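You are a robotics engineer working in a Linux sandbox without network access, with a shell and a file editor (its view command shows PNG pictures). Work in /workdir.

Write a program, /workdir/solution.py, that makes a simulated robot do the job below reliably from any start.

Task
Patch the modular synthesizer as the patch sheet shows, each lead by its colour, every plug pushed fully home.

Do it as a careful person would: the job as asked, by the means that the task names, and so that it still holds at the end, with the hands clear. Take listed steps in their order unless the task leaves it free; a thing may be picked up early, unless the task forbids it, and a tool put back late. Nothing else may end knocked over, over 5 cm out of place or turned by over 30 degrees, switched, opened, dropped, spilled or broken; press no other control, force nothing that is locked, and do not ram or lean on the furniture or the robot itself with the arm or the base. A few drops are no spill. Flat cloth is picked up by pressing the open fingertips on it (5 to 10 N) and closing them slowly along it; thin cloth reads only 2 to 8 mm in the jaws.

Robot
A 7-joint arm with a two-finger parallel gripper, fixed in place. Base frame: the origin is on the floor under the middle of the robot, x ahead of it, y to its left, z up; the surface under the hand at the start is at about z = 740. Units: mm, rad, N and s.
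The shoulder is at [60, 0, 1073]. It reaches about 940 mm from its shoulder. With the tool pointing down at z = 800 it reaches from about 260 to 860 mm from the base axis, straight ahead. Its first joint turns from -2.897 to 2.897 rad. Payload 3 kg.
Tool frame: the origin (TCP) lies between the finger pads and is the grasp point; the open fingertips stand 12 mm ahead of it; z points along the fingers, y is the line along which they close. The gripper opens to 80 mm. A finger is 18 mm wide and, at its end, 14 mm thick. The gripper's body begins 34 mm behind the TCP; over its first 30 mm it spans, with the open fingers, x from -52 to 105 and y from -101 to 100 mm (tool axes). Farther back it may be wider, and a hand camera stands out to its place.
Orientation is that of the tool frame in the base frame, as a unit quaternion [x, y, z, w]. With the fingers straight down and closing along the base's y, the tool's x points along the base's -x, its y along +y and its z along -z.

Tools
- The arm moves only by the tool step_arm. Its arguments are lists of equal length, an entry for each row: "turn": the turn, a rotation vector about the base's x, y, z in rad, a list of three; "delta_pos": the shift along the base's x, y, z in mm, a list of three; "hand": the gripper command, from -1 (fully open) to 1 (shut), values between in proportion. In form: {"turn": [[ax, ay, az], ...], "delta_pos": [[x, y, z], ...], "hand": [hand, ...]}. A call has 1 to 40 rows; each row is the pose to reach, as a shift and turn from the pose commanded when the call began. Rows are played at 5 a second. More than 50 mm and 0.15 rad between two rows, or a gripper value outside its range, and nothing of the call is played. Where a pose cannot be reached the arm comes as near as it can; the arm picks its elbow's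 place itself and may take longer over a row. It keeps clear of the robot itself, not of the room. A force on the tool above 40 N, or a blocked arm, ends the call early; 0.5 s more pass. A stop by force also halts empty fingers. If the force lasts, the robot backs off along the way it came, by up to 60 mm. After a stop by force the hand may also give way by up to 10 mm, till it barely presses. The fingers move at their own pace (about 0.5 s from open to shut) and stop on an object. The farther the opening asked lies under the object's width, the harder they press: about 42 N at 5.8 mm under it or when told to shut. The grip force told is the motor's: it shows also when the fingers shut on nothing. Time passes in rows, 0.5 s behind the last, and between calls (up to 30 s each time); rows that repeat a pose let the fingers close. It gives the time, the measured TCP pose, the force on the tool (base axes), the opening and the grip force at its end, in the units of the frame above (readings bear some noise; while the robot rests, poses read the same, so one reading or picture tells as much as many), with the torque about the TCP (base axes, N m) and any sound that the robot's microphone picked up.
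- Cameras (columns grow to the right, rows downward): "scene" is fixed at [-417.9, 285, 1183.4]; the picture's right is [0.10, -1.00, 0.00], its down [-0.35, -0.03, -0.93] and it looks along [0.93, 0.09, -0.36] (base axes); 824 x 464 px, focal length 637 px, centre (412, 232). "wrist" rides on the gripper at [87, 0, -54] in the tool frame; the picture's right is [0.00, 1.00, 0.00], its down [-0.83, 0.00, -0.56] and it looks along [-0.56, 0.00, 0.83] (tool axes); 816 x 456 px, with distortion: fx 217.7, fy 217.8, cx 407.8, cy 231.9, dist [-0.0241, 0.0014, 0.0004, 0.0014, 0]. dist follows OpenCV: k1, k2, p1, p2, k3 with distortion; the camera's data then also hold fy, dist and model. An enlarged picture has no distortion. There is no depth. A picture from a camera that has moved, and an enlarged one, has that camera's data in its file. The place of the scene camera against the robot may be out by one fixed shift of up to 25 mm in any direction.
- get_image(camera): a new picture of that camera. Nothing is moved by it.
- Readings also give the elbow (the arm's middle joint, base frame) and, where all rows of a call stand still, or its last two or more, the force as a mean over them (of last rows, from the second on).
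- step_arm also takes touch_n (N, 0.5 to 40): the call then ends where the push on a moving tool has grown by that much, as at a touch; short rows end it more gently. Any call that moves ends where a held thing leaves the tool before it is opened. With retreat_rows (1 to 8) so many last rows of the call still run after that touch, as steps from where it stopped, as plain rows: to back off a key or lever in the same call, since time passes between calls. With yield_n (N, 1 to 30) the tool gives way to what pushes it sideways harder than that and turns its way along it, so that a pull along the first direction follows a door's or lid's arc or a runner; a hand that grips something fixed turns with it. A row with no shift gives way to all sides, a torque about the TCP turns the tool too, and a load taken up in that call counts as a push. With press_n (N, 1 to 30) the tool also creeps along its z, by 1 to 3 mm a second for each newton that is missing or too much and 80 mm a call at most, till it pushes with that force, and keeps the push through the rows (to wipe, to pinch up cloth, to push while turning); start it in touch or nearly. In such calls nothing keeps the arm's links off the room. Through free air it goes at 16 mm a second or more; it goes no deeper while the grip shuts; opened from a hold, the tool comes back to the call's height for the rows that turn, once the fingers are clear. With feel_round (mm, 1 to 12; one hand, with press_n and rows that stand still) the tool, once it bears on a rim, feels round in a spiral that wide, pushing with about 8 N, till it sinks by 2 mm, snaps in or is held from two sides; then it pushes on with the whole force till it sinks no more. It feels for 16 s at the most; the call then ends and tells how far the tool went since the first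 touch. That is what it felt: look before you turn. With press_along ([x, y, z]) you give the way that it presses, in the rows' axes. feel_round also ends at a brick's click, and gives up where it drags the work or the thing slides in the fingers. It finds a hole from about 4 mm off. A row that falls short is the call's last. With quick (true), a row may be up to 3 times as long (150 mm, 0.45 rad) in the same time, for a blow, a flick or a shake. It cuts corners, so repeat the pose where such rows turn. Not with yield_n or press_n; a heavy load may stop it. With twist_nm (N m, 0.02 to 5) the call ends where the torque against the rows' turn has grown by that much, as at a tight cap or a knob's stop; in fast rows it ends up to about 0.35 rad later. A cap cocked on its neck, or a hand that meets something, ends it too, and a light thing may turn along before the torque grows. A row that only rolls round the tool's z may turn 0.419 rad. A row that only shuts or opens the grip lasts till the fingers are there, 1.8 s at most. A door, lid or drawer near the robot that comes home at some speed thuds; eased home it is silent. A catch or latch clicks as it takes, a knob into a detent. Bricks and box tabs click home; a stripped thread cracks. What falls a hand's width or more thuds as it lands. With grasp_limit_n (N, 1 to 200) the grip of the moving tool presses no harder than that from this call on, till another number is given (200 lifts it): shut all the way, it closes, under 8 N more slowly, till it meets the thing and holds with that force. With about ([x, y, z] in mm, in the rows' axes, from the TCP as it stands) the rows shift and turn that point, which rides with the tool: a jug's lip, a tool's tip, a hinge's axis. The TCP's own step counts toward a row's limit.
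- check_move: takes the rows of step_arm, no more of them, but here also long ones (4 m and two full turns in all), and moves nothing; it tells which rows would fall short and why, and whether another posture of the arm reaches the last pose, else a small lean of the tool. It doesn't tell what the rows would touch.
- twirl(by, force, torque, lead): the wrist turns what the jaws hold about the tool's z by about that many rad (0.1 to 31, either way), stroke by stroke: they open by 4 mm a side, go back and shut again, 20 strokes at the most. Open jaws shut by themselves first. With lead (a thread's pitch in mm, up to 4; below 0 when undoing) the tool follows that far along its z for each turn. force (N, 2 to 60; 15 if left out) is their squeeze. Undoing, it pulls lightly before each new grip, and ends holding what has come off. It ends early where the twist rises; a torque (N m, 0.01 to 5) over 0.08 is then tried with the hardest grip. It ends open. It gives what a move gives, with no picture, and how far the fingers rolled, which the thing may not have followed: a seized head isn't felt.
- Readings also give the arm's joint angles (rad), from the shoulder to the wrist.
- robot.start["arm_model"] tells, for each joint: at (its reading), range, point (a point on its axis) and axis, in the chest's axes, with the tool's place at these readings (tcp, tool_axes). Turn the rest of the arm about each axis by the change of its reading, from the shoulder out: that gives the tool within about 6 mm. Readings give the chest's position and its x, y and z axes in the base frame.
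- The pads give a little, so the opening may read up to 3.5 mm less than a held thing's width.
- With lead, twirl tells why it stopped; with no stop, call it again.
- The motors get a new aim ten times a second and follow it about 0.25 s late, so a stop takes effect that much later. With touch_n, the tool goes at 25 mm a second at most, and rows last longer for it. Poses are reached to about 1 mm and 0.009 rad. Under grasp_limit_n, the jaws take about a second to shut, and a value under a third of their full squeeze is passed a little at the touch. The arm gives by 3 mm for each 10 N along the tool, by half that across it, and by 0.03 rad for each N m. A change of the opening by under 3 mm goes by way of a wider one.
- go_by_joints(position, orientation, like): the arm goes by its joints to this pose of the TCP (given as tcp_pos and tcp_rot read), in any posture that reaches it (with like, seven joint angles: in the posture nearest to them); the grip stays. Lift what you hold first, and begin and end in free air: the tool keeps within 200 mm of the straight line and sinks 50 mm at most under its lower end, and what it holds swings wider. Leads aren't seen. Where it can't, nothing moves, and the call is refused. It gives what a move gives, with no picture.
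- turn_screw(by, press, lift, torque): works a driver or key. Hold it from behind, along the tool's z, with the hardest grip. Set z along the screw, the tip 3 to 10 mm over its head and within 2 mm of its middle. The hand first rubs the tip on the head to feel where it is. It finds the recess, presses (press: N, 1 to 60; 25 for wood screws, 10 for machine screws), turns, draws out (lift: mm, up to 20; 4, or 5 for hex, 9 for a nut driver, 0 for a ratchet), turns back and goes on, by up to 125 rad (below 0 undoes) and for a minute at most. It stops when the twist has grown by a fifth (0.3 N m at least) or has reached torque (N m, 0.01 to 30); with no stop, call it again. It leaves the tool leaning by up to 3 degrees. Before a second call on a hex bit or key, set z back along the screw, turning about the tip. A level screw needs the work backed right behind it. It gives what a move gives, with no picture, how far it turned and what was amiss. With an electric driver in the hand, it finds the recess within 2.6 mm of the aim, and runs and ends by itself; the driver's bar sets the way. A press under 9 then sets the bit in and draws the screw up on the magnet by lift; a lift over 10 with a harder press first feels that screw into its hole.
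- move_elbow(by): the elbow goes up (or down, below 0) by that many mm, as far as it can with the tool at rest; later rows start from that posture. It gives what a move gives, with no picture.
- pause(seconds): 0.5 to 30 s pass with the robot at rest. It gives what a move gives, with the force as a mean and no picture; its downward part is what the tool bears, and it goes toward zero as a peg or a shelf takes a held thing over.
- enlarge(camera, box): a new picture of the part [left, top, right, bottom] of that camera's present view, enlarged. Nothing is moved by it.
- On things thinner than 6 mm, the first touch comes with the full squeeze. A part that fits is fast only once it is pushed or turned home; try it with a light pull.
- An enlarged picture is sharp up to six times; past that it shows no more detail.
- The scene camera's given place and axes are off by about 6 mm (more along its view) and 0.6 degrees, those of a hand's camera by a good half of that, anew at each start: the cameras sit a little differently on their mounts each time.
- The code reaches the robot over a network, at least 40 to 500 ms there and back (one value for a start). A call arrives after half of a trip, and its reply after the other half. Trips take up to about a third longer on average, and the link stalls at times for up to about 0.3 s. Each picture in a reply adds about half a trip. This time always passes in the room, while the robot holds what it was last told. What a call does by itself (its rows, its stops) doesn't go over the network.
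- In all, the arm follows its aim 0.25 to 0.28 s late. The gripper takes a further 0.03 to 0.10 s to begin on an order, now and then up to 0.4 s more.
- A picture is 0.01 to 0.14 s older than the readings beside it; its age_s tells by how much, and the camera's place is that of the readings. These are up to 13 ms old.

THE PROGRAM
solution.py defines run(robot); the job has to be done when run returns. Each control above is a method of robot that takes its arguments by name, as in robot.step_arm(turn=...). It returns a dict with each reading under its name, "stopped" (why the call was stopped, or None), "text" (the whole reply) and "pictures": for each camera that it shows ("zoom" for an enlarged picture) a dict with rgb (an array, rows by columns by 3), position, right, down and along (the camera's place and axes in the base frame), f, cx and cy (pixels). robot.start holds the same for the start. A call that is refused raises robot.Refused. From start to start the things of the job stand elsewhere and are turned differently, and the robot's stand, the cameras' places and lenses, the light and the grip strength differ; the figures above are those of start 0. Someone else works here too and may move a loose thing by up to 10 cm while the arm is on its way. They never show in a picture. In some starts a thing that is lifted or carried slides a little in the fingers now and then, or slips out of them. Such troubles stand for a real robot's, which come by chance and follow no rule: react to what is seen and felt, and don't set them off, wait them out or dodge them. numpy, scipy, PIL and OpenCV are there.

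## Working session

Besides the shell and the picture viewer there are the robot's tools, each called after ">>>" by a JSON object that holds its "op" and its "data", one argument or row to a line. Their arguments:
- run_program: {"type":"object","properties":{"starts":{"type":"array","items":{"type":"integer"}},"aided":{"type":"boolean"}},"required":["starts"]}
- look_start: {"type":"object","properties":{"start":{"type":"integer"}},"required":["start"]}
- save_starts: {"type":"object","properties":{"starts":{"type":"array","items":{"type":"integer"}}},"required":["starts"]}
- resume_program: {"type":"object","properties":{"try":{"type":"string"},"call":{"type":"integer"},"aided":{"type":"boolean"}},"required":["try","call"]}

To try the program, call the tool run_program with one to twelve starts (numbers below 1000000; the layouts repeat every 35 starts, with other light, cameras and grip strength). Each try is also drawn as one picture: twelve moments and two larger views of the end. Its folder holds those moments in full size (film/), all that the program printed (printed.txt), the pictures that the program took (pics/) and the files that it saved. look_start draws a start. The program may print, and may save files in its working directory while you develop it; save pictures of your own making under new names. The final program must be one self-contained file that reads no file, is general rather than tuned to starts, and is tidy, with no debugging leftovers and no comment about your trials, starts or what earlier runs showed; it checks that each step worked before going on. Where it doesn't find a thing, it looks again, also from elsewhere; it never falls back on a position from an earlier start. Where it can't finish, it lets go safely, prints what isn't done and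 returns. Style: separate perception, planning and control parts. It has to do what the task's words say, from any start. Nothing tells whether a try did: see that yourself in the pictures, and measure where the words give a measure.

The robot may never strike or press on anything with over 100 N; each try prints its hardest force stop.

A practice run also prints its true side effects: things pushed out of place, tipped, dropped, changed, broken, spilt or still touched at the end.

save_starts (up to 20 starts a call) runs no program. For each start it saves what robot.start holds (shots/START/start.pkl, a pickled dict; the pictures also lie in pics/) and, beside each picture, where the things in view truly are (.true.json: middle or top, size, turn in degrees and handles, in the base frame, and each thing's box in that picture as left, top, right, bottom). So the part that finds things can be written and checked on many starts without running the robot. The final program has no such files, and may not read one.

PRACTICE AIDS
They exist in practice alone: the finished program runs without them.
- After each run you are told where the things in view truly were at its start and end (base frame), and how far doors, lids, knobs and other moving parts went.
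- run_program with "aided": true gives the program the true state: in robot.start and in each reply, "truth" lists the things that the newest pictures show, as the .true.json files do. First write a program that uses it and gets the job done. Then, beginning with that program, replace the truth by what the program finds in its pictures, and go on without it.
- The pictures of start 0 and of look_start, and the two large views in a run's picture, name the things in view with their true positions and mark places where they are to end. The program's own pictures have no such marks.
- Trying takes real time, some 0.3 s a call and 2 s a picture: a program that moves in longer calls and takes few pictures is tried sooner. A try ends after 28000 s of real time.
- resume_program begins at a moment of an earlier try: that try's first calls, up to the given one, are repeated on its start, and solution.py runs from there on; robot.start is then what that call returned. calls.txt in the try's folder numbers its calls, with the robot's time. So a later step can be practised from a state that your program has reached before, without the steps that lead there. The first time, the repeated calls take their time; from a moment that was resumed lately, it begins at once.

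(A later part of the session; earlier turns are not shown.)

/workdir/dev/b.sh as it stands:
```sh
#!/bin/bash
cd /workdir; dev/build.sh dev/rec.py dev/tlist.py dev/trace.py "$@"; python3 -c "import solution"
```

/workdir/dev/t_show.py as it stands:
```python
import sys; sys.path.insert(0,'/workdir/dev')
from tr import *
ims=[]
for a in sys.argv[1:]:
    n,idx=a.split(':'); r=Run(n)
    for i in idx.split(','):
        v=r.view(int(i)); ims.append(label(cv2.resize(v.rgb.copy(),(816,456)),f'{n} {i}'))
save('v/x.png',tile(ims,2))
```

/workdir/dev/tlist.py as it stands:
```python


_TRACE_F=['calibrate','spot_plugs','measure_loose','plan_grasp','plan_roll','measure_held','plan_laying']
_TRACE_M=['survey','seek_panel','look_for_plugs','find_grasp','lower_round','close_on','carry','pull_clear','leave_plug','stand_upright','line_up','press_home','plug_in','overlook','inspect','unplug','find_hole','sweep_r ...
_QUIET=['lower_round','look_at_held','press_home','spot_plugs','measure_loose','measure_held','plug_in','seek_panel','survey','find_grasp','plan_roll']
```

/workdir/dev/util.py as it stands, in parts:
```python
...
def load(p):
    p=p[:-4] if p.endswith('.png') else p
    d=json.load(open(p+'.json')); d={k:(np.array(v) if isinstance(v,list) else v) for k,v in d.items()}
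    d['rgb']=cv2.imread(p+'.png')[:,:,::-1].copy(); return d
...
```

```bash
cd /workdir && cat dev/calls.py | head -40; python3 - <<'E'
import pickle,glob
L=[]
for f in sorted(glob.glob('runs/032_start93/log_*.pkl')): L+=pickle.load(open(f,'rb'))
for i in (97,98):
    print(L[i][1]); print(L[i][2]['text'])
E
```

```text
import sys,pickle; sys.path.insert(0,'/workdir/dev'); sys.path.insert(0,'/workdir')
import numpy as np
from scipy.spatial.transform import Rotation as Ro
run=sys.argv[1]
import glob; L=[x for p in sorted(glob.glob(f'/workdir/runs/{run}/log*.pkl')) for x in pickle.load(open(p,'rb'))]; T=pickle.load(open(f'/workdir/runs/{run}/trace.pkl','rb'))
P=[t['panel'] for t in T if t['panel']][0]; p0,R0=P[1],P[2]
def f(a,n=1): return '('+','.join(('%.'+str(n)+'f')%x for x in a)+')'
skip=('time','tcp_pos','tcp_rot','contact_force','moment','finger_gap','finger_force','joint angles','elbow','chest position','chest axes',"joints allow a turn about the tool's z of",'mean force','force stops so far','stops so far')
short={'grasp_limit_n':'lim','touch_n':'touch'}
for rng in sys.argv[2:]:
  a,b=map(int,rng.split('-'))
  for i in range(a,min(b+1,len(L))):
    n,k,o,dt=L[i]
    if 'tcp_pos' not in o: print(i,n); continue
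    Rw=Ro.from_quat(o['tcp_rot']).as_matrix(); R=R0.T@Rw
    opts=' '.join(f"{short.get(x,x)}={np.round(v,1)}" for x,v in k.items() if x not in('turn','delta_pos','hand','camera','box'))
    extra=[l[:34].replace('the force on the','') for l in o['text'].split('\n') if l.split(':')[0] not in skip]
    s=f"{i} t{o['time']:.0f}"
    if n=='step_arm': s+=f" r{len(k['hand'])} d{f(np.array(k['delta_pos'][-1])@R0,0)} h{k['hand'][-1]:.2f}"
    else: s+=' '+n
    s+=f" {opts} -> {f((np.array(o['tcp_pos'])-p0)@R0)} y{np.degrees(np.arctan2(R[1,0],R[0,0])):.0f} z{f(np.degrees(R[:2,2]),0)} F{f(np.array(o['contact_force'])@R0,0)} g{o['finger_gap']}/{o['finger_force']:.0f} {' '.join(extra)}"
    s+=' '+' '.join(f"|{t['name'][0]}{f((np.array(t['centre'])-o['tcp_pos'])@Rw)}t{t['tilt']} z{t['centre'][2]:.0f}" for t in o.get('truth',[]) if 'plug' in t['name'] and np.linalg.norm(np.array(t['centre'])-o['tcp_pos'])<32)
    print(s)
  print()
{'turn': [[0.0, 0.0, 0.0], [0.0, 0.0, 0.0], [0.0, 0.0, 0.0], [0.0, 0.0, 0.0], [0.0, 0.0, 0.0], [0.0, 0.0, 0.0], [0.0, 0.0, 0.0], [0.0, 0.0, 0.0], [0.0, 0.0, 0.0], [0.0, 0.0, 0.0], [0.0, 0.0, 0.0], [0.0, 0.0, 0.0], [0.0, 0.0, 0.0], [0.0, 0.0, 0.0]], 'delta_pos': [[0.0, 0.0, -3.0], [0.0, 0.0, -6.0], [0.0, 0.0, -9.0], [0.0, 0.0, -12.0], [0.0, 0.0, -13.0], [0.0, 0.0, -14.0], [0.0, 0.0, -15.0], [0.0, 0.0, -16.0], [0.0, 0.0, -17.0], [0.0, 0.0, -18.0], [0.0, 0.0, -19.0], [0.0, 0.0, -20.0], [0.0, 0.0, -21.0], [0.0, 0.0, -21.0]], 'hand': [0.44999999999999996, 0.44999999999999996, 0.44999999999999996, 0.44999999999999996, 0.44999999999999996, 0.44999999999999996, 0.44999999999999996, 0.44999999999999996, 0.44999999999999996, 0.44999999999999996, 0.44999999999999996, 0.44999999999999996, 0.44999999999999996, 0.44999999999999996], 'touch_n': 2.5}
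time: 215.8
tcp_pos: [246.0, 324.2, 754.6]
tcp_rot: [-0.336, 0.942, 0.001, 0.0]
contact_force: [0.2, 0.4, 2.5]
moment: [-0.01, -0.02, 0.01]
finger_gap: 21.8
finger_force: 0.1
joint angles: [0.805, 0.363, 0.115, 2.717, -0.55, 0.075, 0.777]
elbow: [185.2, 144.8, 1337.2]
joints allow a turn about the tool's z of: [2.618, -4.887]
chest position: [-0.3, -0.7, 1073.1]
chest axes: [[1.0, 0.0, 0.0002], [0.0, 1.0, 0.0006], [-0.0002, -0.0006, 1.0]]
stops so far: 1, the hardest at 40 N
stopped in row 11: the force on the tool passed its limit at 40 N (the readings are from after the stop); the commanded pose is now the measured one
{'turn': [[0.0, 0.0, 0.0]], 'delta_pos': [[0.0, 0.0, 0.0]], 'hand': [1.0], 'grasp_limit_n': 6.0}
time: 216.6
tcp_pos: [246.3, 324.4, 753.0]
tcp_rot: [-0.335, 0.942, -0.001, 0.0]
contact_force: [0.8, 0.9, -1.7]
mean force: [-1.63, -4.86, 11.67]
moment: [-0.05, 0.04, 0.02]
finger_gap: 22.1
finger_force: 0.1
joint angles: [0.82, 0.368, 0.103, 2.714, -0.557, 0.073, 0.785]
elbow: [185.8, 145.1, 1338.3]
joints allow a turn about the tool's z of: [2.618, -4.887]
chest position: [0.1, 0.4, 1072.9]
chest axes: [[1.0, 0.0, -0.0004], [0.0, 1.0, -0.0006], [0.0004, 0.0006, 1.0]]
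stops so far: 2, the hardest at 40 N
stopped in row 1: the force on the tool passed its limit at 40 N (the readings are from after the stop); the commanded pose is now the measured one
```

```bash
cd /workdir && python3 dev/t_show.py 032_start93:95,112 && echo ok
```

```text
Traceback (most recent call last):
  File "/workdir/dev/t_show.py", line 7, in <module>
    v=r.view(int(i)); ims.append(label(cv2.resize(v.rgb.copy(),(816,456)),f'{n} {i}'))
  File "/workdir/dev/tr.py", line 25, in view
    P=s.L[i][2]['pictures']; p=dict(P[cam or ('zoom' if 'zoom' in P else 'wrist')]); p['rgb']=cv2.imdecode(p['rgb'],1); v=View(p,s.mount); v.idx=i; return v
                                    ~^^^^^^^^^^^^^^^^^^^^^^^^^^^^^^^^^^^^^^^^^^^^^
KeyError: 'wrist'
```

```bash
cd /workdir && cat > dev/t_40.py <<'E'
import pickle,glob,sys,numpy as np
rows=[]
for d in sorted(glob.glob('runs/0[23]*_start*')):
    L=[]
    for f in sorted(glob.glob(d+'/log_*.pkl')): L+=pickle.load(open(f,'rb'))
    for i,(n,k,o,dt) in enumerate(L):
        if 'tcp_pos' not in o or n!='step_arm': continue
        hard='passed its limit' in o['text']
        low=k.get('touch_n')==2.5 and k['hand'][0]<0.9
        if hard: print(d[5:],i,np.round(o['joint angles'],2).tolist(),o['tcp_pos'],'low' if low else {x:v for x,v in k.items() if x not in('turn','delta_pos','hand')},[l for l in o['text'].split('\n') if 'passed its' in l][0][50:72])
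        if low: rows.append((o['joint angles'][5],hard,o['joint angles'][4]))
r=np.array(rows,float)
for a,b in ((-9,-.3),(-.3,-.15),(-.15,0),(0,.15),(.15,.3),(.3,.5),(.5,9)):
    m=(r[:,0]>=a)&(r[:,0]<b); print(a,b,m.sum(),r[m,1].sum())
E
python3 dev/t_40.py | cut -c1-200
```

```text
024_start28 154 [1.16, 0.35, 0.0, 2.78, -0.03, 0.02, 1.77] [200.1, 334.4, 752.6] low s limit at 40 N (the r
027_start14 8 [1.2, 0.76, 0.0, 1.73, -0.12, 0.76, 0.94] [298.1, 596.1, 776.7] {}  limit at 40 N (the re
029_start51 157 [0.47, 0.35, -0.02, 2.78, 0.17, 0.02, 1.7] [392.2, 143.6, 752.5] low s limit at 40 N (the r
029_start58 99 [0.92, 0.36, 0.05, 2.73, -0.33, 0.05, 0.6] [245.9, 323.5, 752.4] {'grasp_limit_n': 6.0}  limit at 40 N (the re
029_start58 112 [0.91, 0.39, 0.14, 2.66, -0.48, 0.11, 0.83] [217.3, 359.1, 753.0] low s limit at 40 N (the r
029_start58 724 [0.25, 0.26, 0.01, 2.54, -0.12, 0.33, 1.44] [501.9, 118.1, 817.7] {'touch_n': np.float64(25.2)}  limit at 40 N (the re
032_start93 97 [0.8, 0.36, 0.12, 2.72, -0.55, 0.08, 0.78] [246.0, 324.2, 754.6] low s limit at 40 N (the r
032_start93 98 [0.82, 0.37, 0.1, 2.71, -0.56, 0.07, 0.78] [246.3, 324.4, 753.0] {'grasp_limit_n': 6.0}  limit at 40 N (the re
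-9 -0.3 0 0.0
-0.3 -0.15 1 0.0
-0.15 0 5 0.0
0 0.15 25 4.0
0.15 0.3 36 0.0
0.3 0.5 45 0.0
0.5 9 38 0.0
```

```bash
cd /workdir && cat src/a_geom.py src/b_view.py src/c_panel.py src/c_sheet.py
```

```text
"""Patches a modular synthesizer as its patch sheet shows.

Each plug is picked up from above, stood upright in a light grip by rolling its tip against the
synthesizer's case, and pushed into its jack under the eye of the hand camera.
Lengths are in mm, angles in rad and forces in N; places are in the robot's base frame.
"""
import contextlib
import itertools
from collections import Counter
from dataclasses import dataclass

import cv2
import numpy as np
from scipy import ndimage
from scipy.optimize import least_squares, minimize
from scipy.spatial import cKDTree
from scipy.spatial.transform import Rotation

# ======================================================================================
# The things and the hand
# ======================================================================================

UP = np.array([0.0, 0.0, 1.0])
TABLE_GUESS = 740.0
SHOULDER = np.array([60.0, 0.0, 1073.0])
ROLL_RANGE = (-2.0, 3.57)
FINGER_END = 12.0
CAMERA_PLACE, WRIST_PLACE = np.array([87.0, 0.0, -54.0]), np.array([0.0, 0.0, -207.0])

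# Lead colours: hue and its half range in degrees, and the least saturation.
COLOURS = {"blue": (221.0, 22.0, 0.38), "red": (2.0, 11.0, 0.42), "green": (128.0, 35.0, 0.27),
           "orange": (25.0, 11.0, 0.55), "purple": (276.0, 26.0, 0.26)}

# Plug: distances from its tip, and radii.
PIN_LENGTH, PLUG_MIDDLE, BARREL_END, PLUG_LENGTH = 14.0, 27.0, 40.0, 50.0
PIN_RADIUS, BARREL_RADIUS, TAIL_RADII, CABLE_RADIUS = 1.75, 5.45, (3.8, 2.6), 2.1
CREASES = ((BARREL_END, 3.8, 0.9), (PLUG_LENGTH, 2.0, 0.5))     # the dark joints at both ends of the tail: place, radius, width

# Synthesizer, in its own frame: x along the modules, y to the back, z up from the panel.
MODULES, ROWS = 5, 3
MODULE_PITCH = 66.04
MODULE_SHADES = (0.75, 0.3, 0.72, 0.66, 0.3)
PANEL_HALF_DEPTH = 64.25
ROW_PLACES = ((-17.0, 12.0), (17.0, -16.0), (-17.0, -44.0))
JACKS = np.array([[(m - 2) * MODULE_PITCH + x, y, 0.0] for m in range(MODULES) for x, y in ROW_PLACES])
CASE_HALF = np.array([179.0, 73.0])
CASE_FRONT, PANEL_HEIGHT, CASE_HEIGHT = 69.0, 52.0, 56.0
KNOB_STRIP = ([-160.0, 27.0, 0.0], [160.0, 43.0, 5.0])

# Patch sheet, in its own frame: x along its foot, y up its slope. Its diagram is the panel, enlarged.
SHEET_SIZE, SHEET_SLOPE, SHEET_STAND = (420.0, 306.0), np.radians(60.0), 200.0
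SHEET_JACKS = 1.18 * JACKS + [0.0, 218.4, 0.0]
SHEET_BARS = np.array([[-170.0, 127.0 - 25.55 * line, 0.0] for line in range(5)])

# Handling.
CRUISE = 150.0                              # the tool's height over the panel between places
LOOKING_OPENING, RELEASE_OPENING = 22.0, 20.0
GRIP_PLACES = (34.5, 28.0, 22.0)            # where the pads may pinch a plug, from its tip; the best first
GRIP_WIDTHS = (22.0, 18.0)                  # how far the jaws may be open as they come down round it
DEEPEST_PINCH = 11.2                        # how near the fingers' end its axis may lie, as the tool's z
UPRIGHT_TIP = 41.0                          # how far the tip of a plug taken upright is ahead of the tool
RUN_UP = 22.0                               # how far the open fingers go sideways to come onto or off a standing plug
HOME_GAP = 2.5                              # how far a barrel that is home may seem to stand off the panel
LIGHT_GRIP, HARD_GRIP = 6.0, 200.0
TAUT = 3.5                                  # the pull at which a lead counts as held back
FIRM_PULL, HARD_PULL = 7.0, 11.0            # the most that leaves the case at rest: upwards, and along its length
ROLL_START, ROLL_END = np.radians([12.0, 85.0])
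SLACK_REACH = 270.0                         # how far apart a lead's ends can be without pulling
LEAD_LENGTH = 450.0                         # from tip to tip
HANGING_LENGTH = 350.0                      # from the hand that holds one plug upright down to the other's tip
EASY_GRASP = 1.5                            # the cost up to which a grasp is taken without looking for another
HARD_GRASP = 3.0                            # the cost above which a lead is laid out afresh instead

# ======================================================================================
# Geometry
# ======================================================================================


def unit(v):
    v = np.asarray(v, float)
    return v / max(np.linalg.norm(v), 1e-9)


def level(v):
    """The horizontal direction of v."""
    return unit([v[0], v[1], 0.0])


def heading(angle):
    return np.array([np.cos(angle), np.sin(angle), 0.0])


def turn(vector):
    return Rotation.from_rotvec(vector).as_matrix()


def turn_between(start, end):
    return Rotation.from_matrix(end @ start.T).as_rotvec()


def angle_between(a, b):
    return float(np.arccos(np.clip(unit(a) @ unit(b), -1.0, 1.0)))


def axes(z, x):
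    """The rotation whose z axis is z and whose x axis is as near to x as can be."""
    z = unit(z)
    x = unit(x - z * (x @ z))
    return np.column_stack([x, np.cross(z, x), z])


@dataclass
class Pose:
    p: np.ndarray
    R: np.ndarray

    def out(self, local):
        """Base coordinates of points given in this frame."""
        return np.asarray(local, float) @ self.R.T + self.p

    def into(self, points):
        """This frame's coordinates of points given in the base frame."""
        return (np.asarray(points, float) - self.p) @ self.R

    def shifted(self, by):
        return Pose(self.p + by, self.R)

    def at_height(self, z):
        return Pose(np.r_[self.p[:2], z], self.R)

    @staticmethod
    def placing(local, at, R):
        """The pose with axes R that puts its point `local` at `at`."""
        return Pose(at - R @ np.asarray(local, float), R)


def wrist_roll(pose):
    """How far the tool is turned from having its camera towards the shoulder, within the wrist's range."""
    return lean_and_yaw(pose)[2] - np.pi - bearing(pose.p)


def bearing(point):
    return float(np.arctan2(point[1] - SHOULDER[1], point[0] - SHOULDER[0]))


def lean_and_yaw(pose):
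    """A tool pose's lean from straight down (a level rotation vector) and its unwound yaw."""
    normal = np.cross(-UP, pose.R[:, 2])
    lean = unit(normal) * angle_between(-UP, pose.R[:, 2])
    x = turn(-lean) @ pose.R[:, 0]
    cut = bearing(pose.p) + sum(ROLL_RANGE) / 2
    return np.array([lean[0], lean[1], cut + (np.arctan2(x[1], x[0]) - cut) % (2 * np.pi)])


def interpolate(poses, step, spin):
    """Rows along straight lines through the poses, turning the way that the wrist allows."""
    rows = []
    for start, end in zip(poses, poses[1:]):
        first, last = lean_and_yaw(start), lean_and_yaw(end)
        shift, change = end.p - start.p, last - first
        count = int(max(1, np.ceil(np.linalg.norm(shift) / step), np.ceil(np.linalg.norm(change) / spin)))
        for k in range(1, count + 1):
            *lean, yaw = first + change * k / count
            rows.append(Pose(start.p + shift * k / count, turn([*lean, 0.0]) @ axes(-UP, heading(yaw))))
    return rows

# ======================================================================================
# Perception: pictures
# ======================================================================================


class View:
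    """A picture with its camera. `mount` corrects the camera's stated place (shift, turn)."""

    def __init__(self, picture, mount=None):
        self.rgb = picture["rgb"]
        stated = np.column_stack([picture["right"], picture["down"], picture["along"]])
        self.stated = Pose(np.array(picture["position"], float), Rotation.from_matrix(stated).as_matrix())
        self.focal = np.array([picture["f"], picture.get("fy", picture["f"])], float)
        self.centre = np.array([picture["cx"], picture["cy"]], float) - 0.5
        self.dist = np.array(picture.get("dist", np.zeros(5)), float)
        self.size = np.array(self.rgb.shape[1::-1])
        self.set_mount(np.zeros(6) if mount is None else mount)

    def set_mount(self, mount):
        self.pose = Pose(self.stated.out(mount[:3]), self.stated.R @ turn(mount[3:]))

    def project(self, points):
        """Pixels of points; those behind or far beside the camera land outside the picture."""
        local = self.pose.into(points)
        depth = np.maximum(local[..., 2], 1e-3)
        x, y = local[..., 0] / depth, local[..., 1] / depth
        r2 = np.minimum(x * x + y * y, 9.0)
        k1, k2, p1, p2, k3 = self.dist
        gain = 1 + r2 * (k1 + r2 * (k2 + r2 * k3))
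        xy = np.clip(x * y, -9.0, 9.0)
        bent = np.stack([x * gain + 2 * p1 * xy + p2 * (r2 + 2 * np.minimum(x * x, 9.0)),
                         y * gain + 2 * p2 * xy + p1 * (r2 + 2 * np.minimum(y * y, 9.0))], -1)
        return np.clip(bent * self.focal + self.centre, -1e4, 1e4)

    def rays(self, pixels):
        pixels = np.asarray(pixels, float)
        matrix = np.array([[self.focal[0], 0, self.centre[0]], [0, self.focal[1], self.centre[1]], [0, 0, 1]])
        flat = cv2.undistortPoints(pixels.reshape(-1, 1, 2), matrix, self.dist).reshape(pixels.shape)
        rays = np.concatenate([flat, np.ones(flat.shape[:-1] + (1,))], -1) @ self.pose.R.T
        return rays / np.linalg.norm(rays, axis=-1, keepdims=True)

    def on_plane(self, pixels, point, normal=UP):
        rays = self.rays(pixels)
        return self.pose.p + rays * (((point - self.pose.p) @ normal) / (rays @ normal))[..., None]

    def shows(self, pixels, margin=0):
        return np.all((pixels >= margin) & (pixels <= self.size - 1 - margin), axis=-1)

    def scale(self, points):
        """Pixels per mm at these points."""
        return self.focal[0] / np.maximum(self.pose.into(points)[..., 2], 1.0)

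    def sample(self, image, points, outside=0):
        """Values of an image of this view at the pixels of points."""
        return pick(image, self.project(points), outside)


def pick(image, pixels, outside=0):
    """Interpolated values of an image at pixels of any shape (..., 2)."""
    flat = pixels.reshape(-1, 2).astype(np.float32)
    count = len(flat)
    block = np.zeros((-(-count // 1024) * 1024, 2), np.float32)
    block[:count] = flat
    values = cv2.remap(image, block.reshape(-1, 1024, 2), None, cv2.INTER_LINEAR,
                       borderMode=cv2.BORDER_CONSTANT, borderValue=(outside,) * 4)
    return values.reshape((-1,) + image.shape[2:])[:count].reshape(pixels.shape[:-1] + image.shape[2:])


def plane_grid(pose, half_x, half_y, step):
    """Points of a frame's xy plane, as rows along y and columns along x."""
    xs = np.arange(-round(half_x / step), round(half_x / step) + 1) * step
    ys = np.arange(-round(half_y / step), round(half_y / step) + 1) * step
    x, y = np.meshgrid(xs, ys)
    return pose.out(np.stack([x, y, np.zeros_like(x)], -1))


def grey(rgb):
    return cv2.cvtColor(rgb, cv2.COLOR_RGB2GRAY).astype(np.float32)



def colour_map(rgb, gains, colour):
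    """How much each pixel looks like this lead, from 0 to 1."""
    balanced = cv2.GaussianBlur(rgb.astype(np.float32), (0, 0), 0.6) * gains.astype(np.float32)
    red, green, blue = cv2.split(balanced)
    top = np.maximum(np.maximum(red, green), blue)
    saturation = (top - np.minimum(np.minimum(red, green), blue)) / (top + 8)
    hue = np.degrees(np.arctan2(0.866 * (green - blue), red - (green + blue) / 2))
    own_hue, hue_range, least = COLOURS[colour]
    off = np.abs((hue - own_hue + 180) % 360 - 180)
    return np.clip((saturation - least) / 0.2 + 0.5, 0, 1) * np.clip((hue_range - off) / 5 + 0.5, 0, 1)

# ======================================================================================
# Perception: the synthesizer
# ======================================================================================


def flat_pose(x, y, z, yaw):
    return Pose(np.array([x, y, z], float), turn(UP * yaw))


def panel_template(step):
    """The panel's pattern of light and dark modules in their dark case."""
    local = plane_grid(flat_pose(0, 0, 0, 0), CASE_HALF[0], PANEL_HALF_DEPTH + 5, step)
    module = np.floor(local[..., 0] / MODULE_PITCH + MODULES / 2).astype(int)
    inside = (module >= 0) & (module < MODULES) & (np.abs(local[..., 1]) < PANEL_HALF_DEPTH)
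    shade = np.where(inside, np.take(MODULE_SHADES, module, mode="clip"), 0.22)
    return cv2.GaussianBlur(shade.astype(np.float32), (0, 0), 3.0 / step)


def match_panel(view, around, reach, yaws, step):
    """The best match of the panel's pattern near a point of its plane: (score, pose)."""
    template, shades = panel_template(step), grey(view.rgb)
    best = (-1.0, None)
    for yaw in yaws:
        grid = plane_grid(flat_pose(*around, yaw), reach + CASE_HALF[0], reach + CASE_HALF[1], step)
        plan = cv2.GaussianBlur(view.sample(shades, grid, float(shades.mean())), (0, 0), 3.0 / step)
        scores = cv2.matchTemplate(plan, template, cv2.TM_CCOEFF_NORMED)
        _, score, _, (col, row) = cv2.minMaxLoc(scores)
        if score > best[0]:
            middle = grid[row + template.shape[0] // 2, col + template.shape[1] // 2]
            best = (score, flat_pose(*middle, yaw))
    return best


def yaw_of(pose):
    return float(np.arctan2(pose.R[1, 0], pose.R[0, 0]))


def find_panel(view, around, reach):
    """The panel's rough pose in one view: (score, pose). Its front faces the robot's side."""
    facing = np.arctan2(around[1], around[0]) - np.pi / 2
    _, rough = match_panel(view, around, reach, facing + np.radians(np.arange(-90, 91, 6)), 6.0)
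    return max((match_panel(view, rough.p + UP * lift, 45.0, yaw_of(rough) + np.radians(np.arange(-5, 5.1, 1.0)), 2.0)
                for lift in (-8.0, 0.0, 8.0)), key=lambda match: match[0])


def jack_pixels(view, panel, reach):
    """The jacks that a view shows within `reach` of where they are expected: (indices, pixels)."""
    step, span = 0.25, 9.5
    radius = np.linalg.norm(plane_grid(flat_pose(0, 0, 0, 0), span, span, step), axis=-1)
    ring = np.exp(-0.5 * ((radius - 7.2) / 0.45) ** 2)
    hole = 1 / (1 + np.exp((radius - 2.1) / 0.3))
    shades = grey(view.rgb)
    found, pixels = [], []
    for index, jack in enumerate(JACKS):
        at = panel.out(jack)
        grid = plane_grid(Pose(at, panel.R), span + reach, span + reach, step)
        if not view.shows(view.project(at), 12 * view.scale(at)):
            continue
        dark_module = MODULE_SHADES[index // ROWS] < 0.5
        template = (1.5 * ring - 0.6 * hole if dark_module else -0.5 * ring - hole).astype(np.float32)
        scores = cv2.matchTemplate(view.sample(shades, grid), template, cv2.TM_CCOEFF_NORMED)
        _, score, _, (col, row) = cv2.minMaxLoc(scores)
        if score < 0.55 or not (0 < col < scores.shape[1] - 1 and 0 < row < scores.shape[0] - 1):
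            continue
        peak = np.array([col + peak_offset(scores[row, col - 1:col + 2]), row + peak_offset(scores[row - 1:row + 2, col])])
        offset = (peak - (scores.shape[0] - 1) / 2) * step
        found.append(index)
        pixels.append(view.project(panel.out(jack + [*offset, 0.0])))
    return np.array(found, int), np.array(pixels).reshape(-1, 2)


def peak_offset(three):
    left, middle, right = three
    return 0.5 * (left - right) / np.minimum(left - 2 * middle + right, -1e-9)



def jack_misses(view, panel, indices, pixels):
    """How far, in mm, the seen jacks lie from those of a panel at this pose."""
    points = panel.out(JACKS[indices])
    return ((view.project(points) - pixels) / view.scale(points)[:, None]).ravel()


def calibrate(views, panel):
    """Fits the panel's pose and the hand camera's mount to the jacks in several views.

    Gives both, and the median miss in mm.
    """
    def misses(x):
        for view in views:
            view.set_mount(x[4:])
        return np.concatenate([jack_misses(view, flat_pose(*x[:4]), *seen) for view, seen in zip(views, sightings)]
                              + [0.02 * x[4:7], 10.0 * x[7:]])

    x = np.r_[panel.p, yaw_of(panel), np.zeros(6)]
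    sightings = [jack_pixels(view, panel, 13.0) for view in views]
    for _ in range(2):
        if sum(len(indices) >= 3 for indices, _ in sightings) < 3:
            return panel, np.zeros(6), np.inf
        x = least_squares(misses, x, loss="cauchy", f_scale=0.4, x_scale=[1, 1, 1, 0.005] + [1] * 3 + [0.005] * 3).x
        miss = float(np.median(np.abs(misses(x))))
        sightings = [jack_pixels(view, flat_pose(*x[:4]), 4.0) for view in views]
    return flat_pose(*x[:4]), x[4:], miss


def track_panel(view, panel, reach=5.0):
    """The panel slid on the table to where this view shows its jacks, or None if it shows too few."""
    indices, pixels = jack_pixels(view, panel, reach)
    if not len(indices):
        return None
    seen = panel.into(view.on_plane(pixels, panel.p))[:, :2]
    own = JACKS[indices, :2]
    offsets = seen - own
    agree = np.linalg.norm(offsets[:, None] - offsets[None], axis=-1) < 0.8 + 0.015 * np.linalg.norm(own[:, None] - own[None], axis=-1)
    group = agree[np.argmax(agree.sum(1))]
    if group.sum() < len(indices) / 2 or (group.sum() == 1 and np.linalg.norm(offsets[group]) > 2.5):
        return None
    centre = own[group].mean(0)
    arms, shifts = own[group] - centre, offsets[group] - offsets[group].mean(0)
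    angle = np.sum(arms[:, 0] * shifts[:, 1] - arms[:, 1] * shifts[:, 0]) / (np.sum(arms ** 2) + 60.0 ** 2)
    return Pose.placing([*centre, 0.0], panel.out([*seen[group].mean(0), 0.0]), panel.R @ turn(UP * angle))


def white_gains(view, panel):
    """Gains that make the light modules grey."""
    x, y = np.meshgrid(np.linspace(-28, 28, 15), np.linspace(-55, 25, 15))
    points = np.concatenate([np.stack([x + (m - 2) * MODULE_PITCH, y, 0 * x], -1).reshape(-1, 3) for m in (0, 2)])
    pixels = view.project(panel.out(points))
    colour = np.median(pick(view.rgb, pixels[view.shows(pixels)]), axis=0)
    return colour.mean() / colour


# ======================================================================================
# Perception: the patch sheet
# ======================================================================================


def sheet_face(foot):
    """The frame of the printed face of a sheet whose foot has this pose."""
    return Pose(foot.p, foot.R @ turn([SHEET_SLOPE, 0.0, 0.0]))


def find_sheet(view, gains, panel):
    """The pose of the sheet's foot on the table behind the panel, from its coloured marks."""
    coloured = np.max([colour_map(view.rgb, gains, colour) for colour in COLOURS], axis=0)
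    coloured = cv2.GaussianBlur(coloured, (0, 0), 4.0) - cv2.GaussianBlur(coloured, (0, 0), 14.0)
    marks = np.vstack([SHEET_JACKS, SHEET_BARS - [17, 0, 0], SHEET_BARS + [17, 0, 0]])

    def foot(x):
        return flat_pose(*panel.out([x[0], x[1], -PANEL_HEIGHT]), yaw_of(panel) + x[2] / 200)

    places = np.stack(np.meshgrid(np.arange(-200, 201, 6.0), np.arange(60, 330, 6.0), [0.0]), -1).reshape(-1, 3)
    trials = []
    for swing in np.arange(-150, 151, 8.0):
        points = (places @ panel.R.T)[:, None] + sheet_face(foot([0, 0, swing])).out(marks)
        scores = view.sample(coloured, points).sum(1)
        trials.append((scores.max(), [*places[scores.argmax(), :2], swing]))
    start = np.array(max(trials)[1])
    fit = minimize(lambda x: -view.sample(coloured, sheet_face(foot(x)).out(marks)).sum(), start, method="Nelder-Mead",
                   options=dict(initial_simplex=start + np.vstack([np.zeros(3), 4 * np.eye(3)]), xatol=0.2, fatol=0.01))
    return foot(fit.x)


def read_sheet(view, gains, foot):
    """The patch as {colour: its two jacks}, in the sheet's order; None unless all of it is legible."""
    spot = 4.0 * np.array([[0, 0, 0], [1, 1, 0], [1, -1, 0], [-1, 1, 0], [-1, -1, 0]]) / np.sqrt(2)
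    face = sheet_face(foot)
    patch, lines = {}, {}
    for colour in COLOURS:
        shade = colour_map(view.rgb, gains, colour)
        discs = view.sample(shade, face.out(SHEET_JACKS[:, None] + spot)).mean(1)
        bars = view.sample(shade, face.out(SHEET_BARS[:, None] + spot * [4, 1, 1])).mean(1)
        if np.sum(discs > 0.65) != 2:
            return None
        patch[colour] = tuple(int(jack) for jack in np.flatnonzero(discs > 0.65))
        lines[colour] = int(bars.argmax()) if bars.max() > 0.4 else len(bars)
    return {colour: patch[colour] for colour in sorted(patch, key=lines.get)}
```

```bash
cd /workdir && cat src/d_plug.py src/e_room.py
```

```text
# ======================================================================================
# Perception: plugs
# ======================================================================================


@dataclass
class Plug:
    tip: np.ndarray
    axis: np.ndarray            # the way the pin points
    support: float = 0.0        # the share of its outline that the pictures show

    def at(self, behind):
        """Points of the axis so far behind the tip."""
        return self.tip - np.multiply.outer(behind, self.axis)

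    @property
    def middle(self):
        return self.at(PLUG_MIDDLE)

    def out_of(self, pose):
        return Plug(pose.out(self.tip), pose.R @ self.axis, self.support)

    def within(self, pose):
        return Plug(pose.into(self.tip), self.axis @ pose.R, self.support)


@dataclass
class Clutter:
    """What lies about a plug: points of leads, and other plugs."""
    points: np.ndarray
    plugs: list


def plug_outline(plug, eye):
    """The plug's outline seen from `eye`: points, points just outside them, and their part's name."""
    towards = eye - plug.middle
    near = unit(towards - plug.axis * (towards @ plug.axis))
    side = np.cross(plug.axis, near)
    distance = towards @ near
    points, outside, parts = [], [], []

    def flank(part, behind, radius):
        lean = np.clip(radius / distance, -1, 1) * np.ones_like(behind)
        for sign in (-1, 1):
            out = np.outer(lean, near) + np.outer(sign * np.sqrt(1 - lean ** 2), side)
            points.append(plug.at(behind) + out * np.reshape(radius, (-1, 1)))
            outside.append(out)
            parts.extend([part] * len(behind))

    def rim(part, behind, radius, way, angles):
        centre = plug.at(behind)
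        view = unit(eye - centre)
        tilt = way * view @ plug.axis
        bulge = -np.sign(tilt) * near
        points.append(centre + radius * (np.outer(np.cos(angles), bulge) + np.outer(np.sin(angles), side)))
        ahead = unit(way * plug.axis - view * tilt)
        out = np.outer(np.cos(angles), ahead) + np.outer(abs(tilt) * np.sin(angles), side)
        outside.append(out / np.linalg.norm(out, axis=1, keepdims=True))
        parts.extend([part] * len(angles))

    def crease(behind, radius, angles):
        if unit(plug.at(behind) - eye) @ plug.axis > -0.05:
            seen = "crease"
        else:
            seen = "hidden"
        points.append(plug.at(behind) + radius * (np.outer(np.cos(angles), near) + np.outer(np.sin(angles), side)))
        outside.append(np.outer(np.cos(angles), plug.axis) + np.outer(0.6 * np.sin(angles), side))
        parts.extend([seen] * len(angles))

    flank("barrel", np.linspace(PIN_LENGTH + 1.5, BARREL_END - 1.5, 24), BARREL_RADIUS)
    flank("tail", np.linspace(BARREL_END + 3, PLUG_LENGTH - 1.5, 4), np.interp(np.linspace(3, 8.5, 4), (0, 10), TAIL_RADII))
    flank("pin", np.linspace(2.5, 9.0, 6), PIN_RADIUS)
    rim("front", PIN_LENGTH + 0.1, BARREL_RADIUS - 0.3, 1, np.radians([-58, -50, -42, -34, -27, 27, 34, 42, 50, 58]))
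    rim("back", BARREL_END - 0.1, BARREL_RADIUS - 0.3, -1, np.radians([-62, -55, 55, 62]))
    for behind, radius, _ in CREASES:
        crease(behind, radius, np.radians(np.linspace(-28, 28, 7)))
    return np.vstack(points), np.vstack(outside), np.array(parts)


def find_edges(view, shade, plug, reach):
    """Searches across the expected outline, by colour, or within a short reach by contrast.

    Gives the edges' pixels, the outline's normals there, and how clear each edge is.
    """
    points, outside, parts = plug_outline(plug, view.pose.p)
    pixels = view.project(points)
    normals = view.project(points + 0.1 * outside) - pixels
    normals /= np.linalg.norm(normals, axis=1, keepdims=True) + 1e-9
    scale = float(view.scale(plug.middle))
    span = max(reach * scale, 1.6)
    offsets = np.arange(-np.ceil(span * 2), np.ceil(span * 2) + 1) / 2
    line = pixels[:, None] + offsets[None, :, None] * normals[:, None]
    step = normals[:, None]
    metal, creased = parts == "pin", parts == "crease"
    wide = max(1.0, 0.4 * scale)
    fall = pick(shade, line - wide * step) - pick(shade, line + wide * step)
    if reach > 1.0:
        strength = np.where(metal[:, None], 0.0, fall) / 0.3
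    else:
        image = view.rgb.astype(np.float32)
        strength = np.linalg.norm(pick(image, line + 0.8 * step) - pick(image, line - 0.8 * step), axis=-1)
        coloured = pick(shade, pixels - max(2.0, 1.2 * scale) * normals) - pick(shade, pixels + max(2.0, 1.2 * scale) * normals)
        strength *= ((metal | (coloured > 0.3)) / np.clip(0.14 * pick(image, line).mean((1, 2)), 6.0, 14.0))[:, None]
    if creased.any():
        across = max(1.2, 0.55 * scale) * step[creased]
        before, at, after = (np.log(pick(view.rgb, line[creased] + k * across).max(-1) + 8.0) for k in (-1, 0, 1))
        strength[creased] = ((before + after) / 2 - at) / 0.03
    strength = ndimage.gaussian_filter1d(strength, 1.0, axis=1) * (1 - 0.4 * (offsets / offsets[-1]) ** 2)
    best = np.clip(strength.argmax(1), 1, len(offsets) - 2)
    rows = np.arange(len(best))
    left, peak, right = (strength[rows, best + k] for k in (-1, 0, 1))
    shift = offsets[best] + 0.25 * (left - right) / np.minimum(left - 2 * peak + right, -1e-6)
    clear = (peak > 1) & (peak >= left) & (peak >= right) & view.shows(pixels, span + 2)
    return pixels + np.where(clear, shift, 0.0)[:, None] * normals, normals, clear & (parts != "hidden")


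def fit_plug(views, shades, plug, prior, reaches=(4.0, 2.5, 1.5, 0.7, 0.4)):
    """Fits the plug's outline to the pictures; `prior` gives further residuals of a pose."""
    for reach in reaches:
        edges = [find_edges(view, shade, plug, reach) for view, shade in zip(views, shades)]
        across = axes(plug.axis, np.roll(plug.axis, 1) + [0.3, -0.2, 0.1])[:, :2]
        start = plug

        def moved(x):
            axis = unit(start.axis + across @ x[3:] / 20)
            return Plug(start.middle + x[:3] + axis * PLUG_MIDDLE, axis)

        def misses(trial):
            return np.concatenate([((view.project(plug_outline(trial, view.pose.p)[0]) - pixels) * normals).sum(1)[clear]
                                   / view.scale(start.middle) for view, (pixels, normals, clear) in zip(views, edges)])

        fit = least_squares(lambda x: np.r_[misses(moved(x)), prior(moved(x)), 0.003 * x], np.zeros(5),
                            loss="soft_l1", f_scale=reach / 6, max_nfev=8)
        plug = moved(fit.x)
    showing = sum(np.sum(plug_outline(plug, view.pose.p)[2] != "hidden") for view in views)
    plug.support = float(np.sum(np.abs(misses(plug)) < 0.45) / showing)
    return plug



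def plug_likeness(view, shade, middles, ways):
    """How well plugs with these middles and axes would explain a colour map: up to 1."""
    side = np.cross(ways, view.pose.p - middles)
    side /= np.linalg.norm(side, axis=-1, keepdims=True) + 1e-9

    def coloured(along, across):
        places = np.array(list(itertools.product(along, across)), float)
        points = middles[:, None] + places[:, :1] * ways[:, None] + places[:, 1:] * side[:, None]
        return view.sample(shade, points).mean(1)

    barrel, tail = coloured((-11, -5, 5, 11), (-3.5, 0, 3.5)), coloured((-17, -21, -26), (0,))
    beside = 0.7 * coloured((-9, 0, 9), (-8, 8)) + 0.3 * coloured((-22,), (-6.5, 6.5))
    return barrel * (0.65 + 0.35 * tail) - 0.8 * beside - 0.6 * coloured((19, 24), (0,))


def best_two(values):
    """The second best of what several views say, so that two agree and the rest may be blind."""
    return np.sort(values, axis=0)[-min(2, len(values))]


def colour_seeds(views, shades, table, around, reach, heights):
    """Points near `around` where two views show a spot of colour as wide as a plug, the fullest first."""
    seeds, fullness = [], []
    for height in heights:
        grid = plane_grid(flat_pose(around[0], around[1], table + height, 0.0), reach, reach, 2.0)
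        plans = [view.sample(shade, grid) for view, shade in zip(views, shades)]
        full = best_two([cv2.GaussianBlur(plan, (0, 0), 1.5) - 0.6 * cv2.GaussianBlur(plan, (0, 0), 6.0) for plan in plans])
        seeds.append(grid[full > 0.33])
        fullness.append(full[full > 0.33])
    return np.vstack(seeds)[np.argsort(-np.concatenate(fullness))]


def spot_plugs(views, shades, seeds, floor):
    """Rough poses of loose plugs with their middles at seeds; `floor` gives the height under a point."""
    ways = np.array([heading(yaw) * np.cos(dip) - UP * np.sin(dip)
                     for dip in np.radians([-30, -15, 0, 15, 30, 50, 72]) for yaw in np.radians(np.arange(0, 360, 12))])
    above = np.repeat([seed[2] - floor(seed) for seed in seeds], len(ways))
    middles, ways = np.repeat(seeds, len(ways), axis=0), np.tile(ways, (len(seeds), 1))
    hovering = above + np.minimum(25 * ways[:, 2], -16 * ways[:, 2]) - 5.5
    middles, ways, hovering = middles[hovering > -7], ways[hovering > -7], hovering[hovering > -7]
    if not len(middles):
        return []
    scores = best_two([plug_likeness(view, shade, middles, ways) for view, shade in zip(views, shades)])
    scores -= 0.1 * np.abs(ways[:, 2]) + np.clip(hovering / 100, 0, 0.15)
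    pixels = [view.project(middles) for view in views]
    plugs = []
    while scores.max() > 0.45 and len(plugs) < 4:
        best = scores.argmax()
        plugs.append(Plug(middles[best] + ways[best] * PLUG_MIDDLE, ways[best]))
        for view, seen in zip(views, pixels):
            line = view.project(plugs[-1].at(np.linspace(10, 48, 12)))
            scores[cKDTree(line).query(seen)[0] < 6 * view.scale(middles[best])] = 0
    return plugs


def measure_loose(views, shades, plug, floor):
    """Refines a loose plug's pose; it does not sink into what it lies on, and is inclined to rest on it."""
    def resting(trial):
        above = trial.at(np.array([PIN_LENGTH, BARREL_END]))[:, 2] - floor - BARREL_RADIUS
        return np.r_[10 * np.minimum(above, 0.0), 0.7 * np.tanh(above / 1.5)]

    return fit_plug(views, shades, plug, resting)


def lead_points(views, shades, table, around, reach, heights, step):
    """Points near `around` where two views show a lead."""
    grids = np.array([plane_grid(flat_pose(around[0], around[1], table + height, 0.0), reach, reach, step) for height in heights])
    return grids[best_two([view.sample(shade, grids) for view, shade in zip(views, shades)]) > 0.5]


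def without(view, shade, plug):
    """A colour map with this plug rubbed out."""
    points, outside, _ = plug_outline(plug, view.pose.p)
    return cv2.fillConvexPoly(shade.copy(), cv2.convexHull(view.project(points + 1.2 * outside).round().astype(np.int32)), 0.0)


def seated_gap(view, shade, mouth):
    """How far the barrel of a plug in the jack at `mouth` is from the panel; None if no such plug shows."""
    near = level(view.pose.p - mouth)
    heights = np.arange(-8.0, 34.0, 0.25)

    def coloured(ahead, aside):
        return view.sample(shade, mouth + ahead * near + np.outer(aside, np.cross(UP, near))[:, None] + np.outer(heights, UP))

    face, beside = coloured(BARREL_RADIUS - 0.7, (-2.0, 0.0, 2.0)).mean(0), coloured(0.0, (-8.5, 8.5)).min(0)
    gaps = np.arange(-2.0, PIN_LENGTH, 0.25)
    foot = [face[np.abs(heights - gap - 2) < 2].mean() - face[np.abs(heights - gap + 2) < 2].mean() for gap in gaps]
    body = [(face - beside)[np.abs(heights - gap - 10) < 10].mean() for gap in gaps]
    best = int(np.argmax(np.add(foot, body)))
    return float(gaps[best]) if foot[best] > 0.55 and body[best] > 0.6 else None


def spot_held(view, shade, tool, guess):
    """The rough pose of the plug between the jaws, in the tool frame, from where its colour ends and from its creases."""
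    eye, aside = tool.into(view.pose.p) * [1, 0, 1], np.arange(-10.0, 10.1, 0.25)
    sights = np.arange(-30.0, 42.0, 0.1) / 110 + np.radians(45)

    def rays(angles):
        return np.stack([-np.sin(angles), 0 * angles, np.cos(angles)], -1)

    def sight_of(points):
        return np.arctan2(eye[0] - points[:, 0], points[:, 2] - eye[2])

    strip = tool.out(eye + 110 * rays(sights)[:, None] + np.outer(aside, [0, 1, 0]))
    colour = view.sample(shade, strip)
    middle = max(aside[np.abs(aside) < 3], key=lambda y: colour.sum(0) @ np.interp(np.abs(aside - y), (4, 7, 9), (1, -1, 0)))
    core, wide = (np.abs(aside - middle) < half for half in (0.9, 4.0))
    line, full = colour[:, core].mean(1), ndimage.uniform_filter1d(colour[:, wide].mean(1), 81, origin=-40)
    starts = (np.roll(line, -8) - np.roll(line, 8)) * full
    front = 8 + np.argmax(ndimage.uniform_filter1d(starts, 17)[8:-8])
    if starts[front] < 0.4:
        return None
    light = ndimage.gaussian_filter1d(np.log(view.sample(view.rgb, strip[:, core]).max(-1) + 8.0).mean(1), 1.0)

    dips, ranges = (grid.ravel() for grid in np.meshgrid(np.radians(np.arange(-40, 125, 0.5)), np.arange(75.0, 140.0, 1.5)))
    ways, near = rays(dips - np.pi / 2), rays(dips - np.pi)
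    from_behind = ways @ rays(sights[front]) > 0
    edge = eye + ranges[:, None] * rays(sights[front]) + [0, middle, 0]
    tips = edge + PIN_LENGTH * ways - np.where(from_behind, BARREL_RADIUS - 0.5, PIN_RADIUS)[:, None] * near
    middles = tips - PLUG_MIDDLE * ways
    scores = plug_likeness(view, shade, tool.out(middles), ways @ tool.R.T)
    for behind, radius, width in CREASES:
        span = round(width / 0.1)
        valley = (np.roll(light, span) + np.roll(light, -span)) / 2 - light
        points = tips - behind * ways + radius * near
        visible = np.sum((points - eye) * ways, axis=1) > -5
        scores += visible * 0.35 * (np.tanh(np.interp(sight_of(points), sights, valley) / 0.1) - 0.3)
    scores -= 0.1 * np.min([box_distance(tips - behind * ways, [-9, -9, -10], [9, 9, FINGER_END]) for behind in (15, 27, 39)], axis=0).clip(0)
    surprise = 0.03 * np.linalg.norm(middles - guess.middle, axis=1) + 0.8 * np.linalg.norm(ways - guess.axis, axis=1)
    best = np.argmax(scores - np.where(from_behind, 0.4, 1.0) * surprise)
    return Plug(tips[best], ways[best])


def measure_held(view, shade, tool, guess):
    """The plug between the jaws, in the tool frame, or None if the picture shows none there."""
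    def refined(rough):
        def between_jaws(trial):
            held = trial.within(tool)
            return np.r_[30 * held.axis[1], 0.02 * (held.middle - rough.middle), 0.6 * (held.axis - rough.axis)]

        if rough.axis[2] < 0.7:
            return Plug(rough.tip, rough.axis, 0.47)
        return fit_plug([view], [shade], rough.out_of(tool), between_jaws, (1.2, 0.9, 0.7, 0.5, 0.4)).within(tool)

    spotted = spot_held(view, shade, tool, guess)
    options = [refined(spotted)] if spotted else []
    if guess.axis[2] >= 0.7:
        options.append(refined(guess))
    return max((plug for plug in options if plug.support > 0.4), key=lambda plug: plug.support, default=None)



# ======================================================================================
# Perception: what else stands around
# ======================================================================================


def surface_points(reference, others):
    """Points of the surfaces in a picture, matched in pictures from a few centimetres beside it."""
    lens = np.array([[reference.focal[0], 0, reference.centre[0]], [0, reference.focal[1], reference.centre[1]], [0, 0, 1]])
    size = tuple(int(n) for n in reference.size)

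    def detail(view):
        shades = np.log(grey(cv2.undistort(view.rgb, lens, view.dist)) + 20)
        return cv2.GaussianBlur(shades, (0, 0), 0.8) - cv2.GaussianBlur(shades, (0, 0), 3.0)

    def mean(image):
        return cv2.blur(image, (9, 9))

    own = detail(reference)
    energy = mean(own * own) + 1e-5
    nearness = np.linspace(0.0, 1 / 170, 80)
    scores = np.ones((len(nearness),) + own.shape, np.float32) * 2
    for other in others:
        theirs = detail(other)
        R, shift = other.pose.R.T @ reference.pose.R, other.pose.into(reference.pose.p)
        for layer, near in zip(scores, nearness):
            warp = lens @ (R + near * np.outer(shift, UP)) @ np.linalg.inv(lens)
            moved = cv2.warpPerspective(theirs, warp, size, flags=cv2.INTER_LINEAR | cv2.WARP_INVERSE_MAP)
            np.minimum(layer, mean(own * moved) / np.sqrt(energy * (mean(moved * moved) + 1e-5)), out=layer)
    best = scores.argmax(0)
    rows, cols = np.nonzero((scores.max(0) > 0.75) & (best > 8) & (best < len(nearness) - 1))
    best, curves = best[rows, cols], scores[:, rows, cols]
    three = [np.take_along_axis(curves, best[None] + k, 0)[0] for k in (-1, 0, 1)]
    rivals = np.where(np.abs(np.arange(len(nearness))[:, None] - best) > 4, curves, -1).max(0)
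    depth = 1 / ((best + peak_offset(three)) * nearness[1])
    rays = np.column_stack([cols, rows, np.ones_like(cols)]) @ np.linalg.inv(lens).T
    return reference.pose.out(rays * depth[:, None])[three[1] - rivals > 0.2]


def obstacle_columns(points, table):
    """Points that fill the space under clusters of surface points. Tall ones count as walls, without gaps."""
    cell = 6.0
    points = points[(points[:, 2] > table + 22) & (points[:, 2] < table + 260)]
    for radius, least in ((12.0, 25), (50.0, 150)):
        points = points[cKDTree(points).query_ball_point(points, radius, return_length=True) >= least]
    cells, members, counts = np.unique(np.round(points[:, :2] / cell), axis=0, return_inverse=True, return_counts=True)
    tops = [(place * cell, np.percentile(points[members.ravel() == index, 2], 75))
            for index, place in enumerate(cells) if counts[index] >= 4]
    posts = np.reshape([place for place, top in tops if top > table + 100], (-1, 2))
    posts = posts[np.unique(np.round(posts / 30), axis=0, return_index=True)[1]]
    spans = [np.linspace(posts[first], posts[second], 40) for first, second in cKDTree(posts).query_pairs(240.0)]
    tops += [(place * cell, np.inf) for place in np.unique(np.round(np.reshape(spans, (-1, 2)) / cell), axis=0)]
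    columns = [[*place, height] for place, top in tops
               for height in np.arange(top if top < table + 130 else table + 450, table, -cell)]
    return np.array(columns + [[1e5] * 3])


def find_brink(views, panel):
    """A frame on the table's front edge, with y across the table: the line where an even surface ends most clearly."""
    table = Pose(panel.out([0.0, -230.0, -PANEL_HEIGHT]), panel.R)
    grid, steps = plane_grid(table, 400.0, 240.0, 2.0), []
    for view in views:
        plan = cv2.GaussianBlur(np.log(view.sample(view.rgb, grid).astype(np.float32) + 10), (0, 0), 1.0)
        change = np.tanh(np.linalg.norm(np.roll(plan, 2, axis=0) - np.roll(plan, -2, axis=0), axis=-1) / 0.2)
        shown = ndimage.minimum_filter(view.shows(view.project(grid), 3), 11)
        steps.append((change - np.roll(change, -6, axis=0)) * shown)
    step, columns = np.max(steps, axis=0).astype(np.float32), np.arange(0.0, grid.shape[1], 4.0)
    offsets, yaws, _ = lattice(np.arange(-120.0, 100.0, 2.0), np.radians(np.arange(-30.0, 30.1, 0.5)), (0,)).T
    rows = (240.0 + offsets[:, None]) / 2 + np.outer(np.tan(yaws), columns - 200)
    best = np.argmax(pick(step, np.stack(np.broadcast_arrays(columns, rows), -1)).sum(1))
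    return Pose(table.out([0.0, offsets[best], 0.0]), panel.R @ turn(UP * yaws[best]))
```

```bash
cd /workdir && cat > dev/build.sh <<'E'
#!/bin/bash
# usage: build.sh [extra files...]
cd /workdir
python3 - <<'P'
import glob,re
parts=[open(f).read().strip('\n') for f in sorted(glob.glob('src/*.py'))]
text='\n\n\n'.join(parts)+'\n'
text=re.sub(r'\n{4,}','\n\n\n',text)
open('lib.py','w').write(text)
P
cat lib.py "$@" > solution.py
E
cat > dev/unused.py <<'E'
import ast,re,collections
src=open('/workdir/lib.py').read(); t=ast.parse(src)
used=collections.Counter()
for n in ast.walk(t):
    if isinstance(n,ast.Name) and isinstance(n.ctx,ast.Load): used[n.id]+=1
    if isinstance(n,ast.Attribute) and isinstance(n.ctx,ast.Load): used[n.attr]+=1
for n in ast.walk(t):
    if isinstance(n,(ast.FunctionDef,ast.ClassDef)) and not used[n.name] and n.name not in('run','__init__'): print('unused def',n.name)
    if isinstance(n,(ast.Import,ast.ImportFrom)):
        for a in n.names:
            if not used[a.asname or a.name]: print('unused import',a.name)
    if isinstance(n,ast.Attribute) and isinstance(n.ctx,ast.Store) and not used[n.attr]: print('unused attr',n.attr)
    if isinstance(n,ast.FunctionDef):
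        loads={m.id for m in ast.walk(n) if isinstance(m,ast.Name) and isinstance(m.ctx,ast.Load)}
        for m in ast.walk(n):
            if isinstance(m,ast.Name) and isinstance(m.ctx,ast.Store) and m.id not in loads and m.id!='_': print('unused local',n.name,m.id)
        for a in n.args.args:
            if a.arg not in loads and a.arg!='self': print('unused arg',n.name,a.arg)
for n in t.body:
    if isinstance(n,ast.Assign):
        for m in ast.walk(n):
            if isinstance(m,ast.Name) and isinstance(m.ctx,ast.Store) and not used[m.id]: print('unused const',m.id)
L=src.split('\n'); print(len(L),'lines; longest',max(map(len,L)),'; >130:',sum(len(l)>130 for l in L))
E
dev/b.sh && python3 dev/unused.py
```

```text
1967 lines; longest 143 ; >130: 18
```

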